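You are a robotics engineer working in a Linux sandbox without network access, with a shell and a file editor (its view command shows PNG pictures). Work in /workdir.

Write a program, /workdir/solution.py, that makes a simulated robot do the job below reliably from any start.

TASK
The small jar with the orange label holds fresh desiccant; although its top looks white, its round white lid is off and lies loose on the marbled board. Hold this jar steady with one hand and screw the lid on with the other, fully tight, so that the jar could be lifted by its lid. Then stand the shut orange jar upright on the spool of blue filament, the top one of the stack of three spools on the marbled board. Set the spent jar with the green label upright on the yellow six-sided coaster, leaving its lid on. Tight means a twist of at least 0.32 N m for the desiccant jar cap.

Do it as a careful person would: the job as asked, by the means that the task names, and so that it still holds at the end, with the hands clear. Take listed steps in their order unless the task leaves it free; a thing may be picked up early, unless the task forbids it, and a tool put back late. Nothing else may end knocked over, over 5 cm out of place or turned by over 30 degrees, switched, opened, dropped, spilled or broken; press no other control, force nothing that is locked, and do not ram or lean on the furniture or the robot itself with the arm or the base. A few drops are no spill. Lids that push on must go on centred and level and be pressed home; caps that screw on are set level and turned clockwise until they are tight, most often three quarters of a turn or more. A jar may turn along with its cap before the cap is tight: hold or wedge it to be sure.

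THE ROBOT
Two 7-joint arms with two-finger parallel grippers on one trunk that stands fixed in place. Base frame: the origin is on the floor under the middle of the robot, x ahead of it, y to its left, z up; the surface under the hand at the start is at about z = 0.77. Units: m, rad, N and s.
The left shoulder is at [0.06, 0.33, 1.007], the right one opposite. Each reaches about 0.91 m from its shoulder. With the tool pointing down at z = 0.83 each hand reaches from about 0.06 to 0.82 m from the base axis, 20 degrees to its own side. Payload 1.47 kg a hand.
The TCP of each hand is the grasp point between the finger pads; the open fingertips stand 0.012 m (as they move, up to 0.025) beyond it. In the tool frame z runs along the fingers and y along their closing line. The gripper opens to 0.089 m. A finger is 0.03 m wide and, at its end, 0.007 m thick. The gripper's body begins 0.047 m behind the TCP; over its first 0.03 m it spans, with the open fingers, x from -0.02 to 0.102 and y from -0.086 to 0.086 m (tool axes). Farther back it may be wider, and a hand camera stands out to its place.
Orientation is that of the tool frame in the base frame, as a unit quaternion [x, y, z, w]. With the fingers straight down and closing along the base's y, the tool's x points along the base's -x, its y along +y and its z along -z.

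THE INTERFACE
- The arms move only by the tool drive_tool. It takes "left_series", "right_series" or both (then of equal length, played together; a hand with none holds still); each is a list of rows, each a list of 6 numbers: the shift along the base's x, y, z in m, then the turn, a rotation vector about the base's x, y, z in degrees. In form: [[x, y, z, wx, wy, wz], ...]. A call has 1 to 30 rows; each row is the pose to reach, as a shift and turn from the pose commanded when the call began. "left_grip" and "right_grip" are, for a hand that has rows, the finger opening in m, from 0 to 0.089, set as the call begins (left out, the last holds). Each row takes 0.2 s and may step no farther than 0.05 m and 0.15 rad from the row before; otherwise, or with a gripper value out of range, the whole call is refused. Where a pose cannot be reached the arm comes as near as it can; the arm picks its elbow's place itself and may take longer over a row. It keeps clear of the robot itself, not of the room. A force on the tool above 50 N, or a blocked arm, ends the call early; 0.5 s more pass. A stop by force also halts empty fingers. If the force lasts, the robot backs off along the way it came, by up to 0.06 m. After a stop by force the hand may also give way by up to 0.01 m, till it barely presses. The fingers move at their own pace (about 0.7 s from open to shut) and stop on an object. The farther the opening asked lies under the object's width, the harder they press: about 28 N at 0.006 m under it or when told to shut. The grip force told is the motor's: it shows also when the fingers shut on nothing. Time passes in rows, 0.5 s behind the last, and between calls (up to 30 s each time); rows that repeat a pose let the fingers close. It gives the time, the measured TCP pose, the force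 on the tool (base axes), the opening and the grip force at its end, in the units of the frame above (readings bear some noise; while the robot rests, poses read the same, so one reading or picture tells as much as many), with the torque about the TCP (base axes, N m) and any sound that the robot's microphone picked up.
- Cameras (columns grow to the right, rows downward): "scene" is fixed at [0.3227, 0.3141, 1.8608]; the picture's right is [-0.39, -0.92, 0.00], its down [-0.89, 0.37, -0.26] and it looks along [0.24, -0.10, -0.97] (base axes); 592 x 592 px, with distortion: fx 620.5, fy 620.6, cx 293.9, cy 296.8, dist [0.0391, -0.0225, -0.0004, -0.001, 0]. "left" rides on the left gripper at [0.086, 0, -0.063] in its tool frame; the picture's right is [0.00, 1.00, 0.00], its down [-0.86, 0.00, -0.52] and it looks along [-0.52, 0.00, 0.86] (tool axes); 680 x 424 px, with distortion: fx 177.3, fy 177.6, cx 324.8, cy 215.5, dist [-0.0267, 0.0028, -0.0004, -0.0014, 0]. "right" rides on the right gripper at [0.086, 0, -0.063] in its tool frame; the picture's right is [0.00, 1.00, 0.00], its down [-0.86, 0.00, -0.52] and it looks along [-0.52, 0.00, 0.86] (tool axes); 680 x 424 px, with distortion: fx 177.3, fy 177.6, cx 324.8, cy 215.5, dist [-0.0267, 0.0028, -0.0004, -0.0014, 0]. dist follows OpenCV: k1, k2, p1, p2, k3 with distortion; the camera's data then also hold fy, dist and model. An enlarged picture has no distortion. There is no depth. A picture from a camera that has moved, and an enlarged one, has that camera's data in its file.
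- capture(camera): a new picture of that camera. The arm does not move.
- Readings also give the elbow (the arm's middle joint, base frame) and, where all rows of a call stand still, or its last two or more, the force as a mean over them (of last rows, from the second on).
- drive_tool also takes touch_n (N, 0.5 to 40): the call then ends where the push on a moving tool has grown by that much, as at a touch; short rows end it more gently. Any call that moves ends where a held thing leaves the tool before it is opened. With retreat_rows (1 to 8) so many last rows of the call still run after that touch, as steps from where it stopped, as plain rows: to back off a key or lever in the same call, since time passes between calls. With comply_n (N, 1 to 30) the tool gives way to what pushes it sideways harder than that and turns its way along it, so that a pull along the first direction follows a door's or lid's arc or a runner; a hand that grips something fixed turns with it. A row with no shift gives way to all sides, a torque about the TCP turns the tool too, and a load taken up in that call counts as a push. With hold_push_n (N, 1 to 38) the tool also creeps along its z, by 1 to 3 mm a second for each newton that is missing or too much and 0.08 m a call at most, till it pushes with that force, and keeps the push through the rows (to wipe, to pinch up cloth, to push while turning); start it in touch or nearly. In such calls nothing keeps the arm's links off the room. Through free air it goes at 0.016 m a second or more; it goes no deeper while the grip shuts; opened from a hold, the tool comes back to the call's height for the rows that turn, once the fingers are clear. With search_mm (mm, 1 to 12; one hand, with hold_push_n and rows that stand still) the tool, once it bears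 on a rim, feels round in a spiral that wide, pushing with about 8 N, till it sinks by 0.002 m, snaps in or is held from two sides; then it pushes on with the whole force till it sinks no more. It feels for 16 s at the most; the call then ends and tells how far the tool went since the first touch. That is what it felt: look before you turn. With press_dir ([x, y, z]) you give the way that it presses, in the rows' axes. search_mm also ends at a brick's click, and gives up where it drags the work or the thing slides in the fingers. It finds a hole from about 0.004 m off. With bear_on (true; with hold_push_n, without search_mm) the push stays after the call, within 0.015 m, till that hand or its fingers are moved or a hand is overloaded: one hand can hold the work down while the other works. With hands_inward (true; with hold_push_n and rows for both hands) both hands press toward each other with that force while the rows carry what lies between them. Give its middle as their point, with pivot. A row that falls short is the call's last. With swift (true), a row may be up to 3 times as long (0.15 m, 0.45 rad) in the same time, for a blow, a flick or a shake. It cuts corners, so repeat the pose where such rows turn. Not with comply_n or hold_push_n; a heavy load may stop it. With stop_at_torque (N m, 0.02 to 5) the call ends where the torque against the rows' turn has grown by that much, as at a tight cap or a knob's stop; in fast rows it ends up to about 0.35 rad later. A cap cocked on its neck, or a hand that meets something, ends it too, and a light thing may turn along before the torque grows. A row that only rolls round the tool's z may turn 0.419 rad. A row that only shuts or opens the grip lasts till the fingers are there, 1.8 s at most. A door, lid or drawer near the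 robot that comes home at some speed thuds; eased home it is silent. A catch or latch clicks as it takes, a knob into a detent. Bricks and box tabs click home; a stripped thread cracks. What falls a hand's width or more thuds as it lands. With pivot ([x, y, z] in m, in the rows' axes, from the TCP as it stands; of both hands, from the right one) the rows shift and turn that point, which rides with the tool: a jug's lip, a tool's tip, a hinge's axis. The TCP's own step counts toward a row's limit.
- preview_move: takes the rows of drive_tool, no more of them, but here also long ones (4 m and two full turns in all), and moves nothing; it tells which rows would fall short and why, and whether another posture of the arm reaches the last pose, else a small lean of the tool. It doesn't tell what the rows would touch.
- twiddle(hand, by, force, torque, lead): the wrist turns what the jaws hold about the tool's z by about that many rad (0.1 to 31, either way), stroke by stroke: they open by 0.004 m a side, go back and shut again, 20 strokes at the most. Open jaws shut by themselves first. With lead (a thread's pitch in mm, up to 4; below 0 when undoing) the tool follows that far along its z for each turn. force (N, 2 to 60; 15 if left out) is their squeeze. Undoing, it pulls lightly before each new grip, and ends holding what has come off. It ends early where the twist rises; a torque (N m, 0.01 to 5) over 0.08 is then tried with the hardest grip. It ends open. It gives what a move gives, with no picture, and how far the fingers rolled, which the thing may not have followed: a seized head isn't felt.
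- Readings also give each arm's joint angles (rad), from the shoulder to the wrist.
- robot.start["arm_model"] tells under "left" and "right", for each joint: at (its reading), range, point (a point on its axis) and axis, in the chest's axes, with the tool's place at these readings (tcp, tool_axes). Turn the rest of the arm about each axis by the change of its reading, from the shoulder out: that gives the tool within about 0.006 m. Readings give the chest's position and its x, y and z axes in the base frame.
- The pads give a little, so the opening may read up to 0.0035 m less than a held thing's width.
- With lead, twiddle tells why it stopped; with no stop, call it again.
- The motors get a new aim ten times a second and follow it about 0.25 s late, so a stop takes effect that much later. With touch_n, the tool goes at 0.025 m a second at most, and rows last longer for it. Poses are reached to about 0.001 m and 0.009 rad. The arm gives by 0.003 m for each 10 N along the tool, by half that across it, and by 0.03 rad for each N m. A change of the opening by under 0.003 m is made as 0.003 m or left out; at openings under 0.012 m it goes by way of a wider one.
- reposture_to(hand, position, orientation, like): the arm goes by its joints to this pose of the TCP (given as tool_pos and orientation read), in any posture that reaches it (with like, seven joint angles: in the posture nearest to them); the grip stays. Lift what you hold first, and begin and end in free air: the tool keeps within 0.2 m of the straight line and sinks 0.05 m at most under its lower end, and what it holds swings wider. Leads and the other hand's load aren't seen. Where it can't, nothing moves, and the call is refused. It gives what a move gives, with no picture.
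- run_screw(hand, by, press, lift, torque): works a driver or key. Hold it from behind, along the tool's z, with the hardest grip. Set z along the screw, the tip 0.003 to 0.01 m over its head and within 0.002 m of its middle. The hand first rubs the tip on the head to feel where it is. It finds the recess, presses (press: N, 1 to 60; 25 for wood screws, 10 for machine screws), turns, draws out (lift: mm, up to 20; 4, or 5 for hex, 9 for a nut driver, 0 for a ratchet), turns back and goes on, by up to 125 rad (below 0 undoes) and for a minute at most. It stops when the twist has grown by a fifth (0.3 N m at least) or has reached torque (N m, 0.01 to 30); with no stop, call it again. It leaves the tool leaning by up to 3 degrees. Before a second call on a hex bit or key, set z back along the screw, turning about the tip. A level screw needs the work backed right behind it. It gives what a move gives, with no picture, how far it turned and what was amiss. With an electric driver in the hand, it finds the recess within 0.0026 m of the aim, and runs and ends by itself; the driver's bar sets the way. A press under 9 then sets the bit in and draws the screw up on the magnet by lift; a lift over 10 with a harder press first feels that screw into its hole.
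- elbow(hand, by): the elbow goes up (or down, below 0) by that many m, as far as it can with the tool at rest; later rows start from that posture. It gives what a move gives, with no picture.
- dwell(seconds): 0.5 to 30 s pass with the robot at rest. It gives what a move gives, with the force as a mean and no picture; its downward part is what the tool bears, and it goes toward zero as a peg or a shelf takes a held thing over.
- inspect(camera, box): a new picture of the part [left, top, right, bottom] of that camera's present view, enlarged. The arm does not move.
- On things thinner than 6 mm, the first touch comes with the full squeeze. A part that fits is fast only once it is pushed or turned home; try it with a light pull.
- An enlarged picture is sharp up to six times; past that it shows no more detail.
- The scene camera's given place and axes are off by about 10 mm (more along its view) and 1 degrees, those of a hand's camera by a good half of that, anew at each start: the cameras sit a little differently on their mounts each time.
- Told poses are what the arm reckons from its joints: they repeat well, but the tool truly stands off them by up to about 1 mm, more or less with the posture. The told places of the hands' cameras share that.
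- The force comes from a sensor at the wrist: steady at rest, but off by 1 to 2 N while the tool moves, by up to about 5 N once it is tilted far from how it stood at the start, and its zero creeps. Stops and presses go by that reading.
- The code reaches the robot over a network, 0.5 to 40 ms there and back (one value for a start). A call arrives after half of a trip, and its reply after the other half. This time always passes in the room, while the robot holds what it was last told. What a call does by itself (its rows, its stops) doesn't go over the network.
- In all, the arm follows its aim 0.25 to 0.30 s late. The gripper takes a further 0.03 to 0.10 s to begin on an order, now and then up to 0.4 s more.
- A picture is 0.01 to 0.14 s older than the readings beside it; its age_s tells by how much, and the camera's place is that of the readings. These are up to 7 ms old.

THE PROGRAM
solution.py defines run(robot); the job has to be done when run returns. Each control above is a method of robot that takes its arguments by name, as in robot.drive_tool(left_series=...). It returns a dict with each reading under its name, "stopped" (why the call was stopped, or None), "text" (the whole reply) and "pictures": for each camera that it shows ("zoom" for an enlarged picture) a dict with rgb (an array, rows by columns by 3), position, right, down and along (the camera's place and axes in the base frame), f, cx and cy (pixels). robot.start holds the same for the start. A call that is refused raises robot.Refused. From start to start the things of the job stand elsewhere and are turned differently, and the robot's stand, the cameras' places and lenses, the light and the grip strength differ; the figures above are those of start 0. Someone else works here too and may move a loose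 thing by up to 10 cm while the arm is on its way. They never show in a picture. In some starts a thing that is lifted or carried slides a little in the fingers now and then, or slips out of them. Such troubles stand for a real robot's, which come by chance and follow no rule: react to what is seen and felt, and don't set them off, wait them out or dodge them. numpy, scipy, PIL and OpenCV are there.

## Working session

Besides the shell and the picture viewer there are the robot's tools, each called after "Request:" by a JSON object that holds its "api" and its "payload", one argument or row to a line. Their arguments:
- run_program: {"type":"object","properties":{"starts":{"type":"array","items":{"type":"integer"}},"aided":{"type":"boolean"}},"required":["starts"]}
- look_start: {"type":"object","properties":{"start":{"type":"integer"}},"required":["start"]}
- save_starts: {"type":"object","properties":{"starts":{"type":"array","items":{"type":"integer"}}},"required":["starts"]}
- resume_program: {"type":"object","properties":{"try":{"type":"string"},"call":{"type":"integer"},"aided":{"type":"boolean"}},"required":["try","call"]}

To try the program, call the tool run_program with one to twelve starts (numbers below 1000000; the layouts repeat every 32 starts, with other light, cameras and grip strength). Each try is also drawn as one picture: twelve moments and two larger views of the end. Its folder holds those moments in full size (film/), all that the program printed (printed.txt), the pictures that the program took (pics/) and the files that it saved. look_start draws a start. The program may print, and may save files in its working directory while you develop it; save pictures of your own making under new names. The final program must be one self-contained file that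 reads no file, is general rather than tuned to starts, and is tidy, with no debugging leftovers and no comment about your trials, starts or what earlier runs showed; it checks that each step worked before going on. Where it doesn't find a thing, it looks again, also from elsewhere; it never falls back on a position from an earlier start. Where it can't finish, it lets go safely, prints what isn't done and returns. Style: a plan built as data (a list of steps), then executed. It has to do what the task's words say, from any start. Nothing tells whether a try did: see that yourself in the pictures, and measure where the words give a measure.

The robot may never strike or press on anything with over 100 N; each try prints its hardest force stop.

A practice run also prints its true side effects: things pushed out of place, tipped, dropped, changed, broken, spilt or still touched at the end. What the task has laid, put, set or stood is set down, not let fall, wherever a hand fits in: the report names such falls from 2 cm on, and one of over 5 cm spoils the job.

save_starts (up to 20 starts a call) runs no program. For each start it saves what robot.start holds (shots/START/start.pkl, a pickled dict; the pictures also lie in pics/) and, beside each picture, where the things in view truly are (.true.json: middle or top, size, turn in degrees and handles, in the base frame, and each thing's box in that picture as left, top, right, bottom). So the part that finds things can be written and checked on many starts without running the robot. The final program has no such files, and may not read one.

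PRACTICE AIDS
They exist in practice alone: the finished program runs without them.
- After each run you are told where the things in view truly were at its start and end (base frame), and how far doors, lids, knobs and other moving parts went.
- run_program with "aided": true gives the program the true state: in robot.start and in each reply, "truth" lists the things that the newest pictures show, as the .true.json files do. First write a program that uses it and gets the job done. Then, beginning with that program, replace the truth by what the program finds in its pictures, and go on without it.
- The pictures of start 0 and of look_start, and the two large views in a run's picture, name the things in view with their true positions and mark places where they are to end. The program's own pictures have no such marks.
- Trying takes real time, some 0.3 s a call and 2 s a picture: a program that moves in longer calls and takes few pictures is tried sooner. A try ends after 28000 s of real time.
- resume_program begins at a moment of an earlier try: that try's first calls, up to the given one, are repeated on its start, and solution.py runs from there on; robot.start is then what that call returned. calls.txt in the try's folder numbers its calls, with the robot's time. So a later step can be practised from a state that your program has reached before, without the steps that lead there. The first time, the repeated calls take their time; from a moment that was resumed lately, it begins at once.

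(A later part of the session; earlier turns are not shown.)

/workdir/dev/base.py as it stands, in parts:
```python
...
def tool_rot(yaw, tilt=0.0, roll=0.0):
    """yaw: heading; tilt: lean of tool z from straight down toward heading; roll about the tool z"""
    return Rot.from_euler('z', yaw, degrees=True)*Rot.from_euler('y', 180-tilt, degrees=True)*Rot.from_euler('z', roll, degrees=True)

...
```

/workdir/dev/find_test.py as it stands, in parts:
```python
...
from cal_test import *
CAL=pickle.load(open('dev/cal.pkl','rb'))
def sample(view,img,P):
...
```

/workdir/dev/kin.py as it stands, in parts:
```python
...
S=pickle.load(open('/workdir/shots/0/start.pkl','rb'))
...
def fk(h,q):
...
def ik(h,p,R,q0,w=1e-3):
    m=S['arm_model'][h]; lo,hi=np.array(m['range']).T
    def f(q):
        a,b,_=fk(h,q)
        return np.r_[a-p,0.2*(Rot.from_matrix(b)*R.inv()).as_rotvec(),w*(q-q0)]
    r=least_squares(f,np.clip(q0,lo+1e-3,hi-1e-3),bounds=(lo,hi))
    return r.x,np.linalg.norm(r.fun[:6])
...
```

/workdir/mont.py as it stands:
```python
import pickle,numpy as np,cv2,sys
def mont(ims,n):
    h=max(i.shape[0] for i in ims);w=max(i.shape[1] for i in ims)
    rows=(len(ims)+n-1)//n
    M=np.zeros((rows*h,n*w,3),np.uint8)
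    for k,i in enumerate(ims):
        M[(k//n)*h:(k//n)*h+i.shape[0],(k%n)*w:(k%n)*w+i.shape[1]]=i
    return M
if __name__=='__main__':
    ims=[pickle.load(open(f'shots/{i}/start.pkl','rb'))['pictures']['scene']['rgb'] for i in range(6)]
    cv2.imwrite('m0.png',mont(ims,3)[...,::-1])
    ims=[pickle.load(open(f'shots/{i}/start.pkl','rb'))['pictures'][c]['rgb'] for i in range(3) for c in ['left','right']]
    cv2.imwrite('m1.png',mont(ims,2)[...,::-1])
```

```bash
cd /workdir && cat > dev/k2.py <<'E'
import sys; sys.path.insert(0,'dev')
from kin import *
np.set_printoptions(precision=2,suppress=True,linewidth=200)
q0=np.array([0.78,0.632,0,2.076,2.232,1.069,-2.797])
print(S['arm_model']['right']['range'])
for W in ([0.33,0.28],[0.36,0.30],[0.42,0.28],[0.42,0.40],[0.5,0.28],[0.5,0.42],[0.34,0.42]):
    for psi in (45,60,75,90,105):
        q,e=ik('right',np.r_[W,0.812],tool_rot(psi,70,180),q0,w=3e-3)
        pts=fk('right',q)[2]
        print(W,psi,q,'%.4f'%e,'elb',pts[3],'j5',pts[4],'j6',pts[5])
for P in ([0.33,-0.05,0.98],[0.30,-0.05,1.0],[0.30,0.0,1.0]):
    q,e=ik('right',np.array(P),tool_rot(80,70,180),q0,w=3e-3); print(P,q,e,fk('right',q)[2][3:6].ravel())
E
python3 dev/k2.py; cat dev/e7.py | head -90
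```

```text
[[-3.05433, 3.05433], [-2.02458, 2.05949], [-3.05433, 3.05433], [-0.05236, 3.15905], [-3.05433, 3.05433], [-1.65806, 3.10669], [-3.05433, 3.05433]]
[0.33, 0.28] 45 [ 2.32  1.5  -1.23  1.72  3.05  0.15 -1.56] 0.0004 elb [-0.1  -0.08  1.01] j5 [0.11 0.17 0.9 ] j6 [0.11 0.17 0.9 ]
[0.33, 0.28] 60 [ 2.32  1.38 -1.21  1.93  3.05  0.57 -1.77] 0.0011 elb [-0.1  -0.08  1.04] j5 [0.15 0.12 0.91] j6 [0.15 0.12 0.91]
[0.33, 0.28] 75 [ 1.07  0.62  0.05  1.95  2.84  0.67 -3.  ] 0.0001 elb [ 0.16 -0.14  1.21] j5 [0.27 0.08 0.97] j6 [0.27 0.08 0.97]
[0.33, 0.28] 90 [ 0.97  0.65  0.07  1.92  2.36  0.74 -2.76] 0.0000 elb [ 0.18 -0.15  1.21] j5 [0.3  0.07 0.96] j6 [0.3  0.07 0.96]
[0.33, 0.28] 105 [ 0.94  0.71  0.01  1.84  1.96  0.9  -2.56] 0.0000 elb [ 0.2  -0.14  1.2 ] j5 [0.34 0.07 0.96] j6 [0.34 0.07 0.96]
[0.36, 0.3] 45 [ 2.2   1.49 -1.22  1.59  3.05  0.14 -1.62] 0.0004 elb [-0.07 -0.06  1.01] j5 [0.14 0.19 0.9 ] j6 [0.14 0.19 0.9 ]
[0.36, 0.3] 60 [ 2.13  1.25 -1.1   1.8   3.05  0.55 -1.98] 0.0012 elb [-0.05 -0.06  1.08] j5 [0.19 0.14 0.93] j6 [0.19 0.14 0.93]
[0.36, 0.3] 75 [ 1.06  0.7   0.03  1.82  2.77  0.61 -2.93] 0.0001 elb [ 0.17 -0.13  1.2 ] j5 [0.29 0.1  0.97] j6 [0.29 0.1  0.97]
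[0.36, 0.3] 90 [ 0.97  0.73  0.05  1.79  2.29  0.71 -2.68] 0.0000 elb [ 0.19 -0.14  1.19] j5 [0.33 0.09 0.96] j6 [0.33 0.09 0.96]
[0.36, 0.3] 105 [ 0.95  0.79 -0.03  1.69  1.91  0.91 -2.47] 0.0001 elb [ 0.2  -0.13  1.18] j5 [0.37 0.08 0.95] j6 [0.37 0.08 0.95]
[0.42, 0.28] 45 [ 2.08  1.46 -1.21  1.62  3.05  0.27 -1.69] 0.0005 elb [-0.04 -0.05  1.02] j5 [0.21 0.17 0.91] j6 [0.21 0.17 0.91]
[0.42, 0.28] 60 [ 1.46  0.79 -0.46  1.77  3.05  0.58 -2.74] 0.0009 elb [ 0.11 -0.09  1.18] j5 [0.29 0.11 0.96] j6 [0.29 0.11 0.96]
[0.42, 0.28] 75 [ 0.97  0.73  0.01  1.76  2.59  0.63 -2.81] 0.0001 elb [ 0.19 -0.14  1.19] j5 [0.34 0.09 0.96] j6 [0.34 0.09 0.96]
[0.42, 0.28] 90 [ 0.91  0.77 -0.01  1.72  2.14  0.77 -2.56] 0.0000 elb [ 0.21 -0.14  1.18] j5 [0.38 0.07 0.96] j6 [0.38 0.07 0.96]
[0.42, 0.28] 105 [ 0.9   0.85 -0.1   1.59  1.82  1.   -2.39] 0.0001 elb [ 0.22 -0.13  1.16] j5 [0.42 0.06 0.95] j6 [0.42 0.06 0.95]
[0.42, 0.4] 45 [ 1.6   1.58 -0.95  0.63  2.66 -0.25 -1.52] 0.0005 elb [ 0.1  -0.04  0.98] j5 [0.2  0.29 0.89] j6 [0.2  0.29 0.89]
[0.42, 0.4] 60 [ 1.55  1.22 -0.67  1.09  3.05  0.23 -2.4 ] 0.0006 elb [ 0.1  -0.04  1.07] j5 [0.27 0.24 0.95] j6 [0.27 0.24 0.95]
[0.42, 0.4] 75 [ 1.12  1.06 -0.02  1.16  2.54  0.35 -2.63] 0.0001 elb [ 0.18 -0.08  1.1 ] j5 [0.33 0.21 0.96] j6 [0.33 0.21 0.96]
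[0.42, 0.4] 90 [ 1.07  1.08 -0.05  1.18  2.07  0.59 -2.3 ] 0.0001 elb [ 0.2  -0.08  1.1 ] j5 [0.36 0.19 0.94] j6 [0.36 0.19 0.94]
[0.42, 0.4] 105 [ 1.05  1.18 -0.18  1.02  1.82  0.89 -2.1 ] 0.0002 elb [ 0.21 -0.08  1.07] j5 [0.41 0.17 0.93] j6 [0.41 0.17 0.93]
[0.5, 0.28] 45 [ 1.81  1.36 -1.1   1.46  3.05  0.31 -1.89] 0.0007 elb [ 0.04 -0.04  1.04] j5 [0.29 0.17 0.92] j6 [0.29 0.17 0.92]
[0.5, 0.28] 60 [ 1.    0.85 -0.09  1.55  2.89  0.49 -2.89] 0.0001 elb [ 0.2  -0.12  1.16] j5 [0.38 0.11 0.97] j6 [0.38 0.11 0.97]
[0.5, 0.28] 75 [ 0.89  0.86 -0.03  1.55  2.37  0.61 -2.6 ] 0.0001 elb [ 0.22 -0.13  1.16] j5 [0.41 0.09 0.96] j6 [0.41 0.09 0.96]
[0.5, 0.28] 90 [ 0.87  0.91 -0.1   1.48  1.99  0.83 -2.37] 0.0001 elb [ 0.23 -0.13  1.14] j5 [0.45 0.07 0.95] j6 [0.45 0.07 0.95]
[0.5, 0.28] 105 [ 0.85  1.04 -0.2   1.28  1.74  1.1  -2.23] 0.0001 elb [ 0.25 -0.13  1.11] j5 [0.5  0.06 0.94] j6 [0.5  0.06 0.94]
[0.5, 0.42] 45 [ 1.43  1.79 -1.3   0.62  1.36  0.02  0.12] 0.0014 elb [ 0.15 -0.06  0.93] j5 [0.32 0.23 0.83] j6 [0.32 0.23 0.83]
[0.5, 0.42] 60 [ 1.28  1.6  -0.68  0.42  2.27  0.05 -1.55] 0.0016 elb [ 0.18 -0.06  0.96] j5 [0.32 0.25 0.9 ] j6 [0.32 0.25 0.9 ]
[0.5, 0.42] 75 [ 1.11  1.38 -0.19  0.67  2.09  0.32 -2.01] 0.0004 elb [ 0.2  -0.07  1.01] j5 [0.38 0.22 0.93] j6 [0.38 0.22 0.93]
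[0.5, 0.42] 90 [ 1.05  1.45 -0.31  0.58  1.89  0.66 -1.84] 0.0006 elb [ 0.22 -0.08  0.99] j5 [0.43 0.19 0.92] j6 [0.43 0.19 0.92]
[0.5, 0.42] 105 [ 1.06  1.7  -1.38  0.4   2.73  1.08 -1.63] 0.0182 elb [ 0.25 -0.1   0.96] j5 [0.46 0.17 0.9 ] j6 [0.46 0.17 0.9 ]
[0.34, 0.42] 45 [ 1.61  1.56 -0.53  0.55  2.08 -0.49 -1.27] 0.0008 elb [ 0.08 -0.04  0.97] j5 [0.12 0.3  0.88] j6 [0.12 0.3  0.88]
[0.34, 0.42] 60 [ 1.86  1.39 -1.    1.11  3.05  0.15 -1.99] 0.0006 elb [ 0.02 -0.04  1.03] j5 [0.17 0.26 0.93] j6 [0.17 0.26 0.93]
[0.34, 0.42] 75 [ 1.25  1.01 -0.05  1.23  2.84  0.34 -2.85] 0.0002 elb [ 0.15 -0.07  1.12] j5 [0.27 0.23 0.96] j6 [0.27 0.23 0.96]
[0.34, 0.42] 90 [ 1.14  1.01  0.03  1.27  2.25  0.49 -2.48] 0.0001 elb [ 0.17 -0.08  1.12] j5 [0.29 0.21 0.95] j6 [0.29 0.21 0.95]
[0.34, 0.42] 105 [ 1.13  1.07 -0.08  1.2   1.9   0.77 -2.23] 0.0001 elb [ 0.18 -0.08  1.1 ] j5 [0.34 0.2  0.94] j6 [0.34 0.2  0.94]
[0.33, -0.05, 0.98] [ 0.52 -0.58 -0.08  2.88  1.69  0.85 -2.25] 0.00014472352299302153 [-0.04 -0.39  1.28  0.23 -0.25  1.11  0.23 -0.25  1.11]
[0.3, -0.05, 1.0] [ 0.53 -0.78 -0.02  2.96  1.65  0.81 -2.09] 0.0001917944859659113 [-0.09 -0.42  1.25  0.2  -0.25  1.12  0.2  -0.25  1.12]
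[0.3, 0.0, 1.0] [ 0.73 -0.62 -0.    2.85  1.88  0.65 -2.21] 0.00014680265498267793 [-0.03 -0.41  1.28  0.2  -0.2   1.13  0.2  -0.2   1.13]
def rd(b,tag):
    l=b.last
    known=('t:','left_','right_','chest','left joints','right joints')
    extra=[x for x in l['text'].split('\n') if not x.startswith(known)]
    print(tag,'p',l['left_tool_pos'],'F',l['left_wrist_force'],'T',l['left_ft_torque'],'w',l['left_gripper_width'],'| R F',l['right_wrist_force'],'Tz',l['right_ft_torque'][2],[e[:60] for e in extra],end=' ')
def cap(robot):
    r=robot.capture(camera='right'); t=r['truth']
    if isinstance(t,dict): t=t['things']
    print('   ',[(x['centre'],x['yaw'],x['tilt']) for x in t if 'desicc' in x['name'] and x['centre'][1]<0.35])
def run(robot):
    b=Bot(robot)
    off=np.array([0.0071,0,0.0202]); W=np.array([0.36,0.30])
    def tcp(c,R): return np.array(c)-R.apply(off)
    R=tool_rot(-55,25)
    for d in (0.006,0.004,0.003,0.002,0.001):
        b.move('left',tcp([W[0],W[1]+d,0.858],R),R,step=0.01,verbose=False)
        b.move('left',tcp([W[0],W[1]+d,0.838],R),R,step=0.002,touch_n=3,verbose=False)
        rd(b,'touch %g'%d); cap(robot)
        p,_=b.pose('left')
        if p[2]<0.870: break
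        b.move('left',p+[0,0,0.006],R,verbose=False)
    b.last=robot.drive_tool(left_series=[[0,0,0.002,0,0,0]]*3)
    rd(b,'pull'); cap(robot)
    b.last=robot.drive_tool(left_series=[[0,0,-0.002,0,0,0]]*3)
    b.last=robot.drive_tool(left_series=[[0]*6]*6,hold_push_n=6,press_dir=[0,0,-1])
    rd(b,'push'); cap(robot)
    tot=0; done=False; peak=0
    for s in range(8):
        turned=0
        while turned<70:
            d=35 if tot<210 else 5
            p,R=b.pose('left')
            piv=[W[0]-p[0],W[1]-p[1],-0.02]
            n=int(np.ceil(d/6))
            b.last=robot.drive_tool(left_series=[[0,0,-0.003*d/360*min(1,k/n),0,0,-d*min(1,k/n)] for k in range(1,n+3)],pivot=piv)
            turned+=d; tot+=d
            rd(b,'a%d'%tot); cap(robot)
            T=b.last['left_ft_torque'][2]; peak=max(peak,T)
            if peak>0.5 and T<0.3: done=True; break
        if done or tot>330: break
        b.grip('left',0.068)
        p,R=b.pose('left')
        R0=tool_rot(-55,25)
        b.move('left',tcp([W[0],W[1],0.844],R0),R0,verbose=False)
        b.grip('left',0.0)
```

```bash
cd /workdir && grep -h -i -A3 "preview" runs/00*/printed.txt | cut -c1-400 | head -30; grep -h "stop " runs/00*/printed.txt | grep -v "stop None" | cut -c1-260 | head -8; ls runs/010_start1/pics | head -5; cat runs/010_start1/pics/$(ls runs/010_start1/pics | grep json | sed -n 5p) | head -c 900; python3 -c "
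import pickle;S=pickle.load(open('shots/0/start.pkl','rb'));print(S['text'][:1500])"
```

```text
preview right [0.36  0.2   0.813] every row is in reach
preview right [0.36 0.2  0.93] every row is in reach
--
-90 preview left [0.36 0.33 0.87] every row is in reach
-90 preview left [0.36  0.33  0.858] every row is in reach
-60 preview left [0.36 0.33 0.87] every row is in reach
-60 preview left [0.36  0.33  0.858] every row is in reach
-45 preview left [0.36 0.33 0.87] every row is in reach
-45 preview left [0.36  0.33  0.858] every row is in reach
-120 preview left [0.36 0.33 0.87] every row is in reach
-120 preview left [0.36  0.33  0.858] every row is in reach
-135 preview left [0.36 0.33 0.87] every row is in reach
-135 preview left [0.36  0.33  0.858] every row is in reach
move left [0.36 0.33 0.88] err [-1.   0.1 -0.4] 0.18 stop None F [-0.4, 0.2, 0.0] w 0.0576 q [-0.618, -0.571, 0.63, 2.74, 0.407, 0.923, 1.25]
TRUTH [('desiccant jar', [0.361, 0.33, 0.815], -105.0, 0), ('desiccant jar', [0.5, 0.42, 0.815], -90.0, 0), ('desiccant jar cap', [0.359, 0.33, 0.862], -90.0, 0), ('desiccant jar cap', [0.5, 0.42, 0.842], -90.0, 0)]
TRUTH [('desiccant jar', [0.361, 0.33, 0.815], -105.0, 0), ('desiccant jar', [0.5, 0.42, 0.815], -90.0, 0), ('desiccant jar cap', [0.359, 0.33, 0.862], -90.0, 0), ('desiccant jar cap', [0.5, 0.42, 0.842], -90.0, 0)]
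--
0 -90 preview left [0.36  0.293 0.862] every row is in reach
0 -60 preview left [0.364 0.294 0.862] every row is in reach
0 -45 preview left [0.365 0.295 0.862] every row is in reach
0 -30 preview left [0.366 0.296 0.862] every row is in reach
0 -120 preview left [0.356 0.294 0.862] every row is in reach
0 -135 preview left [0.355 0.295 0.862] every row is in reach
0 -150 preview left [0.354 0.296 0.862] every row is in reach
10 -90 preview left [0.36  0.297 0.863] every row is in reach
10 -60 preview left [0.362 0.297 0.863] every row is in reach
10 -45 preview left [0.362 0.298 0.863] every row is in reach
10 -30 preview left [0.363 0.298 0.863] every row is in reach
10 -120 preview left [0.358 0.297 0.863] every row is in reach
10 -135 preview left [0.358 0.298 0.863] every row is in reach
move left [0.36 0.33 0.82] err [ 1.  -0.3  5.7] 0.23 stop stopped in row 6 (left hand): the force on the tool changed by as much as was asked; the commanded pose now lies on the row's line, as far along as the tool got F [-0.3, 0.0, 0.4] w 0.056 q [-1.023, -0.
move left [0.39  0.2   0.795] err [0.4 0.1 8.9] 0.14 stop stopped in row 8 (left hand): the force on the tool changed by as much as was asked; the commanded pose now lies on the row's line, as far along as the tool got F [-0.1, -0.5, 1.2] w 0.072 q [-0.831, -0
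move right [0.36   0.25   0.8135] err [-0.2  0.2  8.7] 0.46 stop stopped in row 4 (right hand): the force on the tool changed by as much as was asked; the commanded pose now lies on the row's line, as far along as the tool got F [0.0, -0.3, 0.0] w 0.0888 q [0.
move right [0.36   0.322  0.8135] err [ -0.2 -66.9   8.8] 0.29 stop stopped in row 2 (right hand): the force on the tool changed by as much as was asked; the commanded pose now lies on the row's line, as far along as the tool got F [-0.5, -0.1, 1.0] w 0.0888 q
move left [0.36 0.3  0.82] err [0.3 0.3 5.4] 0.32 stop stopped in row 6 (left hand): the force on the tool changed by as much as was asked; the commanded pose now lies on the row's line, as far along as the tool got F [0.1, -0.1, -0.1] w 0.056 q [-0.967, -0.66
move left [0.3883 0.2006 0.7977] err [-0.  -0.5 12.9] 0.21 stop stopped in row 7 (left hand): the force on the tool changed by as much as was asked; the commanded pose now lies on the row's line, as far along as the tool got F [-0.4, 0.6, 1.7] w 0.064 q [-0.30
move right [0.36 0.22 0.8 ] err [0.  0.5 9.1] 0.23 stop stopped in row 9 (right hand): the force on the tool changed by as much as was asked; the commanded pose now lies on the row's line, as far along as the tool got F [0.0, -0.5, 1.0] w 0.06 q [0.55, 0.625, 
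move left [0.3588 0.3017 0.8593] err [-0.5  0.4  8.1] 0.39 stop stopped in row 8 (left hand): the force on the tool changed by as much as was asked; the commanded pose now lies on the row's line, as far along as the tool got F [0.2, 0.2, -2.1] w 0.0576 q [-0.3
000_left.json
000_left.png
000_right.json
000_right.png
000_scene.json
{"position": [0.338, 0.3602, 1.0312], "right": [0.001, 1.0, -0.0006], "down": [0.6307, -0.0001, 0.776], "along": [0.776, -0.0011, -0.6307], "f": 177.3, "cx": 324.8, "cy": 215.5, "fy": 177.6, "dist": [-0.0267, 0.0028, -0.0004, -0.0014, 0], "model": "radial", "age_s": 0.033}t: 0.0
left_tool_pos: [0.401, 0.527, 1.2087]
left_orientation: [0.0, 1.0, 0.0, 0.001]
left_wrist_force: [0.0, 0.0, 0.0]
left_ft_torque: [0.0, 0.0, 0.0]
left_gripper_width: 0.0888
left_finger_force: 0.0
left_joint angles: [-0.846, -0.185, 0.269, 1.525, 0.051, 1.792, 2.571]
left_elbow: [0.068, 0.318, 1.304]
right_tool_pos: [0.3912, 0.0187, 1.1539]
right_orientation: [0.0, 1.0, 0.0, 0.0]
right_wrist_force: [0.0, 0.0, 0.0]
right_ft_torque: [0.0, 0.0, 0.0]
right_gripper_width: 0.0888
right_finger_force: 0.1
right_joint angles: [0.71, 0.059, 0.106, 1.433, -0.007, 1.649, -2.325]
right_elbow: [0.109, -0.28, 1.296]
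chest position: [-0.0, 0.0001, 1.007]
chest axes: [[1.0, -0.0002, 0.0], [0.0002, 1.0, 0.0], [0.0, 0.0, 1.0]]
```

```bash
cd /workdir && cat > src/a_vision.py <<'E'
"""Shut the fresh desiccant jar, stand it on the blue spool and put the spent jar on its coaster.

The left hand looks, carries and turns; the right hand holds the jar.  All places come from the
left hand's camera, which is first calibrated on the pattern of the board.  PLAN, at the end of
this file, lists the steps, each with the check that tells whether it is done.
"""
import itertools
from collections import namedtuple

import cv2
import numpy as np
from scipy.optimize import least_squares
from scipy.spatial.transform import Rotation

UP = np.array([0.0, 0.0, 1.0])


class Trouble(Exception):
    """Something did not go as it should have."""


def horizontal(degrees):
    """The level unit vector(s) with this heading."""
    angle = np.radians(degrees)
    return np.stack([np.cos(angle), np.sin(angle), np.zeros_like(angle)], axis=-1)


def grid(low, high, z, spacing):
    """Points of a level rectangle, as an array of x by y by 3."""
    x, y = np.meshgrid(np.arange(low[0], high[0] + 1e-9, spacing),
                       np.arange(low[1], high[1] + 1e-9, spacing), indexing="ij")
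    return np.dstack([x, y, np.full(x.shape, z)])


def apart(a, b):
    """The distance between two points as seen from above."""
    return float(np.hypot(a[0] - b[0], a[1] - b[1]))


# ---------------------------------------------------------------------------------------------
# What the things look like.  Colours are logarithms of red, green and blue.

def whiteness(colour):
    return colour.min(-1)


def warmth(colour):
    return 2.0 * (colour[..., 0] - colour[..., 1])


# A top face: the tone that marks it, its least and greatest radius, its height over the foot of
# the thing, and how far its side wall goes on downward in the same tone.
Face = namedtuple("Face", "tone inner outer height wall")
LID = Face(whiteness, 0.029, 0.029, 0.012, 0.012)
OPEN_JAR = Face(whiteness, 0.026, 0.026, 0.059, 0.010)
SHUT_JAR = Face(whiteness, 0.029, 0.029, 0.062, 0.012)
COASTER = Face(warmth, 0.039, 0.045, 0.007, 0.007)
SPOOLS = Face(warmth, 0.100, 0.100, 0.198, 0.003)

RING = horizontal(np.arange(0, 360, 15.0))


class View:
    """A picture with its camera's place, corrected by the mount's error (shift, turn)."""

    def __init__(self, picture, mount):
        self.picture = picture
        self.colour = np.log(picture["rgb"].astype(np.float32) + 10)
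        self.hidden = np.zeros(self.colour.shape[:2], np.uint8)
        told = Rotation.from_matrix(np.column_stack([picture[k] for k in ("right", "down", "along")]))
        self.origin = picture["position"] + told.apply(mount[:3])
        self.axes = (told * Rotation.from_rotvec(mount[3:])).as_matrix()

    def pixels(self, points):
        """Columns and rows of points, and their depth."""
        local = (points - self.origin) @ self.axes
        depth = local[..., 2]
        x, y = (np.clip(local[..., i] / np.maximum(depth, 1e-6), -3, 3) for i in (0, 1))
        lens = self.picture
        k1, k2, p1, p2, k3 = lens.get("dist", np.zeros(5))
        r2 = x * x + y * y
        scale = 1 + r2 * (k1 + r2 * (k2 + r2 * k3))
        u = lens["cx"] + lens["f"] * (x * scale + 2 * p1 * x * y + p2 * (r2 + 2 * x * x))
        v = lens["cy"] + lens.get("fy", lens["f"]) * (y * scale + 2 * p2 * x * y + p1 * (r2 + 2 * y * y))
        return u.astype(np.float32), v.astype(np.float32), depth

    def sample(self, points):
        """The colours at a two-dimensional array of points, and which of them can be seen."""
        u, v, depth = self.pixels(points)
        hidden = cv2.remap(self.hidden, u, v, cv2.INTER_NEAREST, borderValue=1)
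        colours = cv2.remap(self.colour, u, v, cv2.INTER_LINEAR, borderMode=cv2.BORDER_REPLICATE)
        return colours, (depth > 0.01) & (hidden == 0)

    def hide(self, points):
        """Mark what lies behind the body with these corners as not to be seen."""
        u, v, _ = self.pixels(points.reshape(-1, 3))
        cv2.fillConvexPoly(self.hidden, cv2.convexHull(np.column_stack([u, v]).astype(np.int32)), 1)

    def steepness(self, points):
        """The sine of the angle by which the camera looks down on the points."""
        rays = self.origin - points
        return rays[..., 2] / np.linalg.norm(rays, axis=-1)


def match_patches(views, area, reach):
    """Rays (view, view, ray, ray) to the same bits of the board's pattern, from pairs of views."""
    spacing, half = area[1, 0, 0] - area[0, 0, 0], 22
    reach = int(reach / spacing)
    maps = []
    for view in views:
        colours, seen = view.sample(area)
        usable = seen & (view.steepness(area) > 0.6) & (colours.max(-1) > 4.0)
        maps.append((colours[..., 0] - colours[..., 2], usable))
    wide = half + reach
    spots = list(itertools.product(*(range(wide, n - wide, 28) for n in area.shape[:2])))
    matches = []
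    for (a, b), (i, j) in itertools.product(itertools.combinations(range(len(views)), 2), spots):
        box = np.s_[i - half:i + half + 1, j - half:j + half + 1]
        if not (maps[a][1][box].all() and maps[b][1][box].all()) or maps[a][0][box].std() < 0.12:
            continue
        around = maps[b][0][i - wide:i + wide + 1, j - wide:j + wide + 1]
        fit = cv2.matchTemplate(around, maps[a][0][box], cv2.TM_CCOEFF_NORMED)
        p, q = np.unravel_index(fit.argmax(), fit.shape)
        if fit[p, q] < 0.9 or min(p, q) < 1 or max(p, q) >= 2 * reach:
            continue
        top = fit[p - 1:p + 2, q - 1:q + 2]
        slope = np.array([top[2, 1] - top[0, 1], top[1, 2] - top[1, 0]]) / 2
        cross = (top[2, 2] + top[0, 0] - top[0, 2] - top[2, 0]) / 4
        bend = np.array([[top[:, 1] @ [1, -2, 1], cross], [cross, top[1] @ [1, -2, 1]]])
        if np.linalg.eigvalsh(bend).max() < -0.002:
            shift = (np.array([p, q]) - reach - np.linalg.solve(bend, slope)) * spacing
            matches.append((a, b, (area[i, j] - views[a].origin) @ views[a].axes,
                            (area[i, j] + [*shift, 0] - views[b].origin) @ views[b].axes))
    return matches


def calibrate(views_with, zone, height):
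    """The mount's error and the board's height with which all views agree on the board's pattern."""
    guess = np.r_[np.zeros(6), height]
    for reach in (0.03, 0.006):
        matches = match_patches(views_with(guess[:6]), grid(*zone, guess[6], 0.001), reach)
        if len(matches) < 30:
            raise Trouble("too little of the board shows")
        first, second, first_rays, second_rays = (np.array(part) for part in zip(*matches))

        def misfit(x):
            views = views_with(x[:6])
            origins, axes = np.array([v.origin for v in views]), np.array([v.axes for v in views])
            hits = []
            for index, rays in ((first, first_rays), (second, second_rays)):
                rays = np.einsum("nij,nj->ni", axes[index], rays)
                hits.append(origins[index, :2] + rays[:, :2] * (x[6] - origins[index, 2:]) / rays[:, 2:])
            return np.r_[1000 * (hits[0] - hits[1]).ravel(), 50 * x[:6]]

        guess = least_squares(misfit, guess, loss="cauchy", f_scale=0.5, x_scale=0.001).x
    return guess[:6], guess[6]


def face_scores(views, face, tops, gap):
    """For each guess of a face's middle: 1 where it is even inside and its tone drops all round."""
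    total, count = np.zeros(len(tops)), np.zeros(len(tops))
    for view in views:
        wall = face.wall * ((view.origin - tops) @ RING.T > face.outer)
        rings = (0.5 * face.inner * RING, (face.inner - gap) * RING,
                 (face.outer + gap) * RING - wall[..., None] * UP)
        colours, seen = zip(*(view.sample(tops[:, None] + ring) for ring in rings))
        core, inside, outside = (face.tone(c) for c in colours)
        seen = np.all(seen, axis=0) & (view.steepness(tops) > 0.35)[:, None]
        level = ((core * seen).sum(1) / np.maximum(seen.sum(1), 1))[:, None]
        fit = np.tanh(4 * (level - outside)) - sum(np.tanh(4 * abs(t - level)) for t in (inside, core))
        total += (fit * seen).sum(1)
        count += seen.sum(1)
    return total / np.maximum(count, len(RING) * min(1.5, 0.5 * len(views)))


def find_faces(views, face, zone, foot, number=1):
    """The best fits of a face within a zone, as (score, middle of the face)."""
    tops = grid(*zone, foot + face.height, 0.004).reshape(-1, 3)
    scores = face_scores(views, face, tops, 0.004)
    found = []
    for _ in range(number):
        best = tops[scores.argmax()]
        scores[np.linalg.norm(tops - best, axis=1) < face.outer] = -np.inf
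        near = grid(best - 0.005, best + 0.005, best[2], 0.001).reshape(-1, 3)
        fine = sum(face_scores(views, face, near, gap) for gap in (0.0015, 0.004)) / 2
        found.append((fine.max(), near[fine.argmax()]))
    return found


def label_shares(views, top):
    """How much of the wall under this top of a jar is orange, and how much is green."""
    walls = []
    for view in views:
        toward = (view.origin - top) * [1, 1, 0]
        facing = RING[RING @ toward > 0.045]
        white, seen = view.sample(top + 0.015 * RING[None])
        if len(facing) and seen.all():
            drops = np.linspace(0.02, 0.05, 7)[:, None, None] * UP
            colours, seen = view.sample(top + 0.028 * facing - drops)
            walls.extend(colours[seen] - np.median(white[0], axis=0))
    red, green, blue = np.reshape(walls, (-1, 3)).T
    shares = {"orange": (red - green > 0.22) & (green > blue),
              "green": (green - red > 0.15) & (green > blue) & (green < -0.4)}
    return {name: share.sum() / max(len(share), 40) for name, share in shares.items()}


def measure_face(view, face, top, free=False):
    """Fit the outline of a white face near a guess of its middle; free also fits height and lean.

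    Returns the middle, the lean in degrees and the share of the outline that agrees.
    """
    ring = horizontal(np.arange(0, 360, 4.0))
    x = np.r_[top, 0.0, 0.0]
    stiff = np.array([0, 0, 0.02, 0.01, 0.01]) if free else np.array([0, 0, 100.0, 100.0, 100.0])
    for band in (0.006, 0.003, 0.0015):
        lean = Rotation.from_rotvec([x[3], x[4], 0])
        drop = face.wall * (ring @ lean.inv().apply(view.origin - x[:3]) > face.outer)
        offsets = np.linspace(-band - 0.001, band + 0.001, 61)
        local = (face.outer + offsets)[:, None] * ring[:, None] - drop[:, None, None] * UP
        points = x[:3] + local @ lean.as_matrix().T
        tones = whiteness(view.sample(points)[0])
        blur = 0.0003 / (offsets[1] - offsets[0])
        steps = -np.gradient(cv2.GaussianBlur(tones, (0, 1), blur), axis=1) * blur
        index = steps[:, 3:-3].argmax(1) + 3
        each = np.arange(len(ring))
        clear = steps[each, index] > 0.012
        if clear.sum() < 12:
            return x[:3], 0.0, 0.0
        rays, drop = (points[each, index] - view.origin)[clear], drop[clear]

        def misfit(x):
            back = Rotation.from_rotvec([x[3], x[4], 0]).inv()
            origin, along = back.apply(view.origin - x[:3]), back.apply(rays)
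            hits = origin[:2] + along[:, :2] * ((-drop - origin[2]) / along[:, 2])[:, None]
            prior = stiff * (x - np.r_[top, 0, 0])
            return 1000 * np.r_[np.linalg.norm(hits, axis=1) - face.outer, prior]

        fit = least_squares(misfit, x, loss="cauchy", f_scale=130 * band, x_scale=[1, 1, 1, 30, 30])
        x = fit.x
    agreeing = (abs(fit.fun[:-5]) < 0.5).sum() / len(ring)
    return x[:3], np.degrees(np.hypot(x[3], x[4])), agreeing
E
cat > dev/v2.py <<'E'
import pickle,time
exec(open('src/a_vision.py').read())
np.set_printoptions(precision=1,suppress=True,linewidth=200)
ZONE=((0.2,0.0),(0.72,0.72))
for s in (1,2,3,6,7):
    D=pickle.load(open(f'runs/010_start{s}/data.pkl','rb')); T=D[4]['truth']; t=time.time()
    m,z=calibrate(lambda m:[View(D[i]['pic'],m) for i in range(5)],ZONE,0.78)
    print('==',s,m[:3]*1000,np.degrees(m[3:])*10,round(z*1000,1),round(time.time()-t,1))
    views=[View(D[i]['pic'],m) for i in range(4)]
    for nm,f in (('lid',LID),('open',OPEN_JAR),('shut',SHUT_JAR),('coaster',COASTER)):
        out=[]
        for sc,c in find_faces(views,f,ZONE,z,3):
            k=min(('lid','orange','green','coaster'),key=lambda k:apart(T[k]['centre'],c))
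            L=label_shares(views,c)
            out.append('%s%s %.2f o%.2f g%.2f'%(k,(c-T[k]['centre'])[:2]*1000,sc,L['orange'],L['green']))
        print(nm,' | '.join(out))
    for i in (0,5):
        r=find_faces([View(D[i]['pic'],m)],SPOOLS,((0.6,0.1),(1.0,0.7)),z,2); print('spool',[(round(sc,2),(c-T['spool']['centre'])[:2]*1000) for sc,c in r])
    for d in D:
        tag=d['tag']
        for k,f in (('lid',LID),('orange',OPEN_JAR),('green',SHUT_JAR)):
            if tag.startswith(k+'hover') or tag in (k+'grip',k+'up2'):
                c=np.array(d['truth'][k]['centre']); top=c.copy(); top[2]+={'lid':0.006,'orange':0.030,'green':0.033}[k]
                g=top+[0.002,-0.002,z-0.786]; v=View(d['pic'],m)
                a=measure_face(v,f,g); b=measure_face(v,f,g,True)
                if s in(2,6): print('  %-18s'%tag,(a[0]-top)*1000,round(a[2],2),'| free',(b[0]-top)*1000,round(b[1],1),round(b[2],2))
E
python3 dev/v2.py
```

```text
== 1 [-2.5  2.5  5.6] [-4.3 -0.   0.8] 784.2 2.6
lid lid[ 0. -1.] 0.57 o0.01 g0.00 | green[170. -29.] 0.16 o0.00 g0.00 | coaster[ 9. 98.] 0.18 o0.16 g0.00
open green[-2.  1.] 0.38 o0.00 g0.15 | orange[0. 0.] 0.34 o0.34 g0.00 | coaster[-269.   34.] 0.03 o0.00 g0.00
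shut green[-1.  0.] 0.69 o0.00 g0.20 | orange[-2. -3.] 0.02 o0.49 g0.00 | coaster[215. 124.] 0.04 o0.00 g0.00
coaster coaster[-1.  0.] 0.80 o0.00 g0.00 | lid[112.  -2.] 0.12 o0.00 g0.00 | coaster[-199.  -53.] 0.11 o0.00 g0.00
spool [(np.float64(0.0), array([-208.,  331.])), (np.float64(0.0), array([-164., -277.]))]
spool [(np.float64(0.22), array([ 1., 11.])), (np.float64(0.08), array([-207.,  226.]))]
== 2 [ 1.6 -6.1 -4.3] [-0.4 -0.9  2. ] 785.7 1.8
lid lid[-1. -3.] 0.69 o0.00 g0.01 | coaster[ 16. 218.] 0.13 o0.00 g0.00 | coaster[-27. 215.] 0.12 o0.00 g0.00
open green[-1.  1.] 0.41 o0.00 g0.19 | orange[ 0. -2.] 0.55 o0.59 g0.00 | green[194. 228.] 0.03 o0.00 g0.00
shut green[-1. -2.] 0.75 o0.00 g0.33 | orange[-4. -4.] 0.21 o0.61 g0.00 | green[225. 260.] 0.05 o0.00 g0.00
coaster coaster[ 1. -2.] 0.76 o0.00 g0.00 | lid[111.  -4.] 0.13 o0.00 g0.00 | coaster[-19. 223.] 0.15 o0.00 g0.00
spool [(np.float64(0.0), array([-200.,  321.])), (np.float64(0.0), array([-164., -287.]))]
spool [(np.float64(0.11), array([-2.,  3.])), (np.float64(0.06), array([-186.,  206.]))]
  lidhover           [-1.1 -0.8 -0.3] 0.59 | free [-1.3 -5.2 -1.1] 11.9 0.7
  lidhover:lid       [-0.6 -0.9 -0.3] 0.88 | free [-1.5 -7.6 -6.5] 7.7 0.68
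  lidgrip            [-1.1  0.2 -0.3] 0.49 | free [-1.  -3.1 -2. ] 1.2 0.54
  lidup2             [ 0.1 -1.  -0.3] 0.32 | free [3.7 5.1 3.7] 6.1 0.3
  orangehover        [-0.5 -1.  -0.3] 0.74 | free [-0.4 -1.7 -1.7] 1.4 0.76
  orangehover:orange [-0.2 -1.6 -0.3] 0.72 | free [-0.3 -2.1 -1.2] 1.0 0.84
  orangegrip         [-0.4 -2.  -0.3] 0.61 | free [-0.3 -1.3 -0.6] 3.2 0.7
  orangeup2          [ 0.1 -1.7 -0.3] 0.59 | free [-0.  -1.8 -1.3] 3.2 0.66
  greenhover         [ 0.2 -1.3 -0.3] 0.9 | free [ 0.2 -1.6 -0.9] 1.4 0.86
  greenhover:green   [ 0.4 -1.5 -0.3] 0.83 | free [ 0.  -2.3 -1.2] 0.4 0.9
  greengrip          [ 1.2 -0.5 -0.3] 0.62 | free [ 1.  -0.9 -0.7] 0.5 0.67
  greenup2           [-1.  -2.8 -0.3] 0.61 | free [ 0.8 -0.3  0.2] 9.7 0.73
== 3 [3.9 7.1 3.6] [-2.6 -2.4  1.2] 783.0 2.0
lid lid[ 0. -1.] 0.78 o0.00 g0.02 | coaster[-74. 140.] 0.20 o0.00 g0.00 | coaster[251. 145.] 0.13 o0.00 g0.00
open orange[1. 0.] 0.67 o0.44 g0.00 | green[-3.  2.] 0.36 o0.00 g0.19 | coaster[205. 107.] 0.09 o0.00 g0.00
shut green[1. 0.] 0.77 o0.00 g0.33 | orange[-2. -4.] 0.36 o0.53 g0.00 | coaster[199. 106.] 0.09 o0.00 g0.00
coaster coaster[0. 1.] 0.81 o0.00 g0.00 | lid[114.  -4.] 0.13 o0.00 g0.00 | coaster[-160.  -63.] 0.15 o0.00 g0.00
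spool [(np.float64(0.0), array([-180.,  333.])), (np.float64(0.0), array([-148., -277.]))]
spool [(np.float64(0.27), array([ 0., 11.])), (np.float64(0.07), array([-177.,  218.]))]
== 6 [ 2.3 -3.2  1.7] [ 0.1 -1.5  0.4] 784.5 2.0
lid lid[ 0. -2.] 0.74 o0.00 g0.03 | coaster[-122.  132.] 0.16 o0.00 g0.00 | coaster[ 12. 135.] 0.09 o0.00 g0.00
open orange[ 0. -1.] 0.76 o0.24 g0.00 | green[0. 3.] 0.39 o0.00 g0.20 | coaster[230. 135.] 0.03 o0.00 g0.00
shut green[ 0. -1.] 0.80 o0.00 g0.32 | orange[ 0. -5.] 0.31 o0.40 g0.00 | coaster[236. 144.] 0.05 o0.00 g0.00
coaster coaster[-1. -3.] 0.72 o0.00 g0.00 | lid[115.  -7.] 0.14 o0.00 g0.00 | coaster[-113.  138.] 0.14 o0.00 g0.00
spool [(np.float64(0.0), array([-208.,  322.])), (np.float64(0.0), array([-171., -287.]))]
spool [(np.float64(0.25), array([0., 0.])), (np.float64(0.07), array([-215.,  223.]))]
  lidhover           [ 0.4 -0.9 -1.5] 0.67 | free [-0.2 -4.8 -2.3] 10.8 0.68
  lidhover:lid       [ 0.8 -1.2 -1.5] 0.98 | free [ 0.7 -1.1 -1.2] 0.5 0.99
  lidgrip            [ 0.2 -1.3 -1.5] 0.8 | free [ 0.3 -1.1 -1.4] 0.1 0.82
  lidup2             [-0.1 -2.7 -1.5] 0.53 | free [2.6 3.  2.1] 2.9 0.51
  orangehover        [ 0.5 -0.8 -1.5] 0.98 | free [ 0.2 -0.9 -1.1] 0.4 0.97
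  orangehover:orange [ 0.6 -0.5 -1.5] 0.97 | free [ 0.6 -0.5 -1.3] 0.8 0.98
  orangegrip         [ 1.8  0.  -1.5] 0.61 | free [ 0.4 -0.1 -0.5] 0.7 0.81
  orangeup2          [ 1.4  0.  -1.5] 0.54 | free [ 0.2  0.  -1.2] 3.1 0.69
  greenhover         [ 0.7 -0.6 -1.5] 0.84 | free [ 0.1 -0.7 -0.4] 0.8 0.93
  greenhover:green   [ 0.9 -0.2 -1.5] 0.94 | free [ 0.6 -0.2 -1. ] 0.4 0.96
  greengrip          [ 0.9 -0.1 -1.5] 0.41 | free [ 0.2 -0.6 -0.6] 0.4 0.69
  greenup2           [ 1.4 -1.2 -1.5] 0.51 | free [ 0.4 -1.1 -0.7] 0.6 0.84
== 7 [ 5.1  3.2 -3.8] [0.7 1.3 2.3] 785.4 2.0
lid lid[ 1. -1.] 0.75 o0.00 g0.03 | coaster[-131.  112.] 0.16 o0.00 g0.00 | coaster[  7. 112.] 0.16 o0.04 g0.00
open orange[ 1. -1.] 0.67 o0.07 g0.00 | green[-2.  1.] 0.45 o0.00 g0.57 | coaster[-125.   73.] 0.08 o0.00 g0.00
shut green[0. 0.] 0.84 o0.00 g0.62 | orange[-3. -3.] 0.35 o0.32 g0.00 | coaster[-119.   68.] 0.08 o0.00 g0.00
coaster coaster[-1. -2.] 0.83 o0.00 g0.00 | green[266.  -7.] 0.14 o0.00 g0.00 | green[274. -94.] 0.19 o0.00 g0.00
spool [(np.float64(0.0), array([-126.,  273.])), (np.float64(0.0), array([ -97., -337.]))]
spool [(np.float64(0.25), array([0., 1.])), (np.float64(0.04), array([-155.,  214.]))]
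```

```bash
cd /workdir && cat > dev/v3.py <<'E'
import pickle,time
exec(open('src/a_vision.py').read())
from mont import mont
from PIL import Image
CAL=pickle.load(open('dev/cal.pkl','rb')); ims=[]; im2=[]
for s in (1,2,3,6,7):
    D=pickle.load(open(f'runs/010_start{s}/data.pkl','rb')); m,z=CAL[s]
    v=View(D[5]['pic'],m); c=np.array(D[5]['truth']['spool']['centre'])
    col,seen=v.sample(grid(c-0.14,c+0.14,0.984,0.001))
    ims.append((np.exp(col)-10).clip(0,255).astype(np.uint8))
    w=warmth(col); im2.append(np.repeat((w*200).clip(0,255).astype(np.uint8)[...,None],3,2))
    print(s,np.round(w[140+60,140],2),np.round(w[140+115,140],2))
im3=[]
for s in (1,2,3,6,7):
    D=pickle.load(open(f'runs/010_start{s}/data.pkl','rb'))
    im3.append([d for d in D if d['tag']=='lidup2'][0]['pic']['rgb'][130:411,185:466])
Image.fromarray(mont(ims+im2+im3,5)).save('m0.png')
E
PYTHONPATH=. python3 dev/v3.py
```

```text
Traceback (most recent call last):
  File "/workdir/dev/v3.py", line 2, in <module>
    exec(open('src/a_vision.py').read())
    ~~~~^^^^^^^^^^^^^^^^^^^^^^^^^^^^^^^^
  File "<string>", line 10, in <module>
ModuleNotFoundError: No module named 'cv2'
```

View /workdir/m0.png

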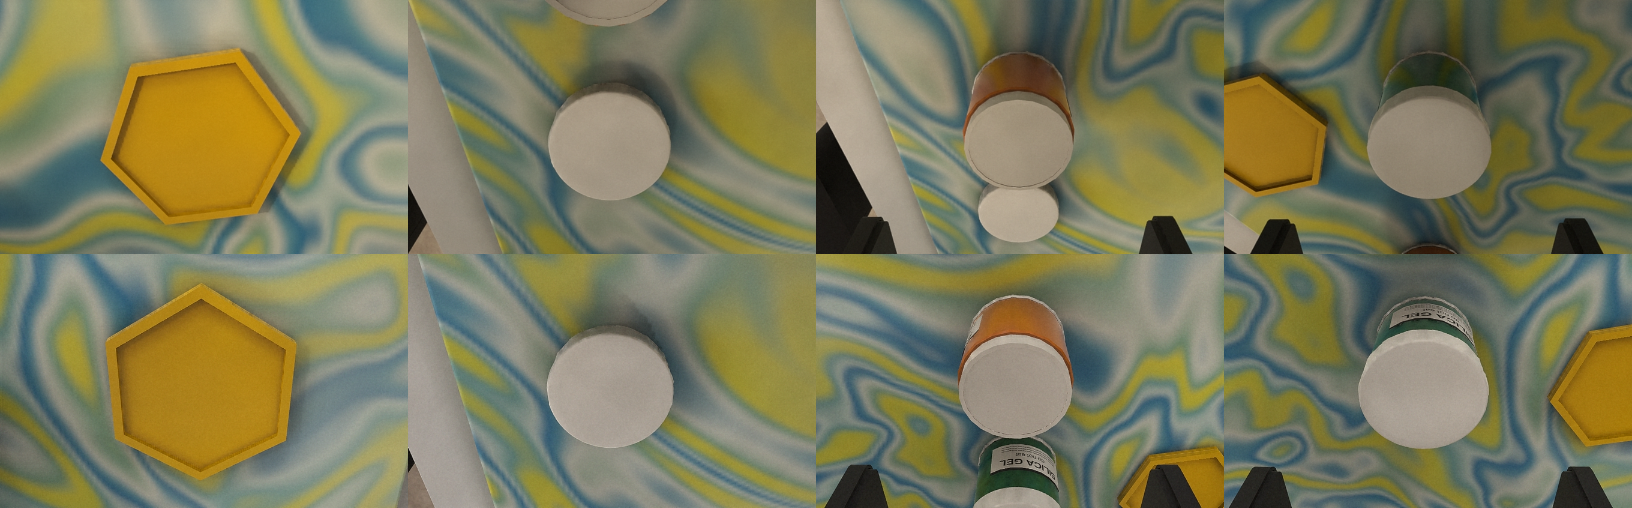

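```bash
cd /workdir && sed -i '1a import sys; sys.path.insert(0,".")' dev/v3.py && python3 dev/v3.py
```

```text
1 0.69 0.2
2 0.7 0.2
3 0.61 0.17
6 0.64 0.15
7 0.5 0.02
```

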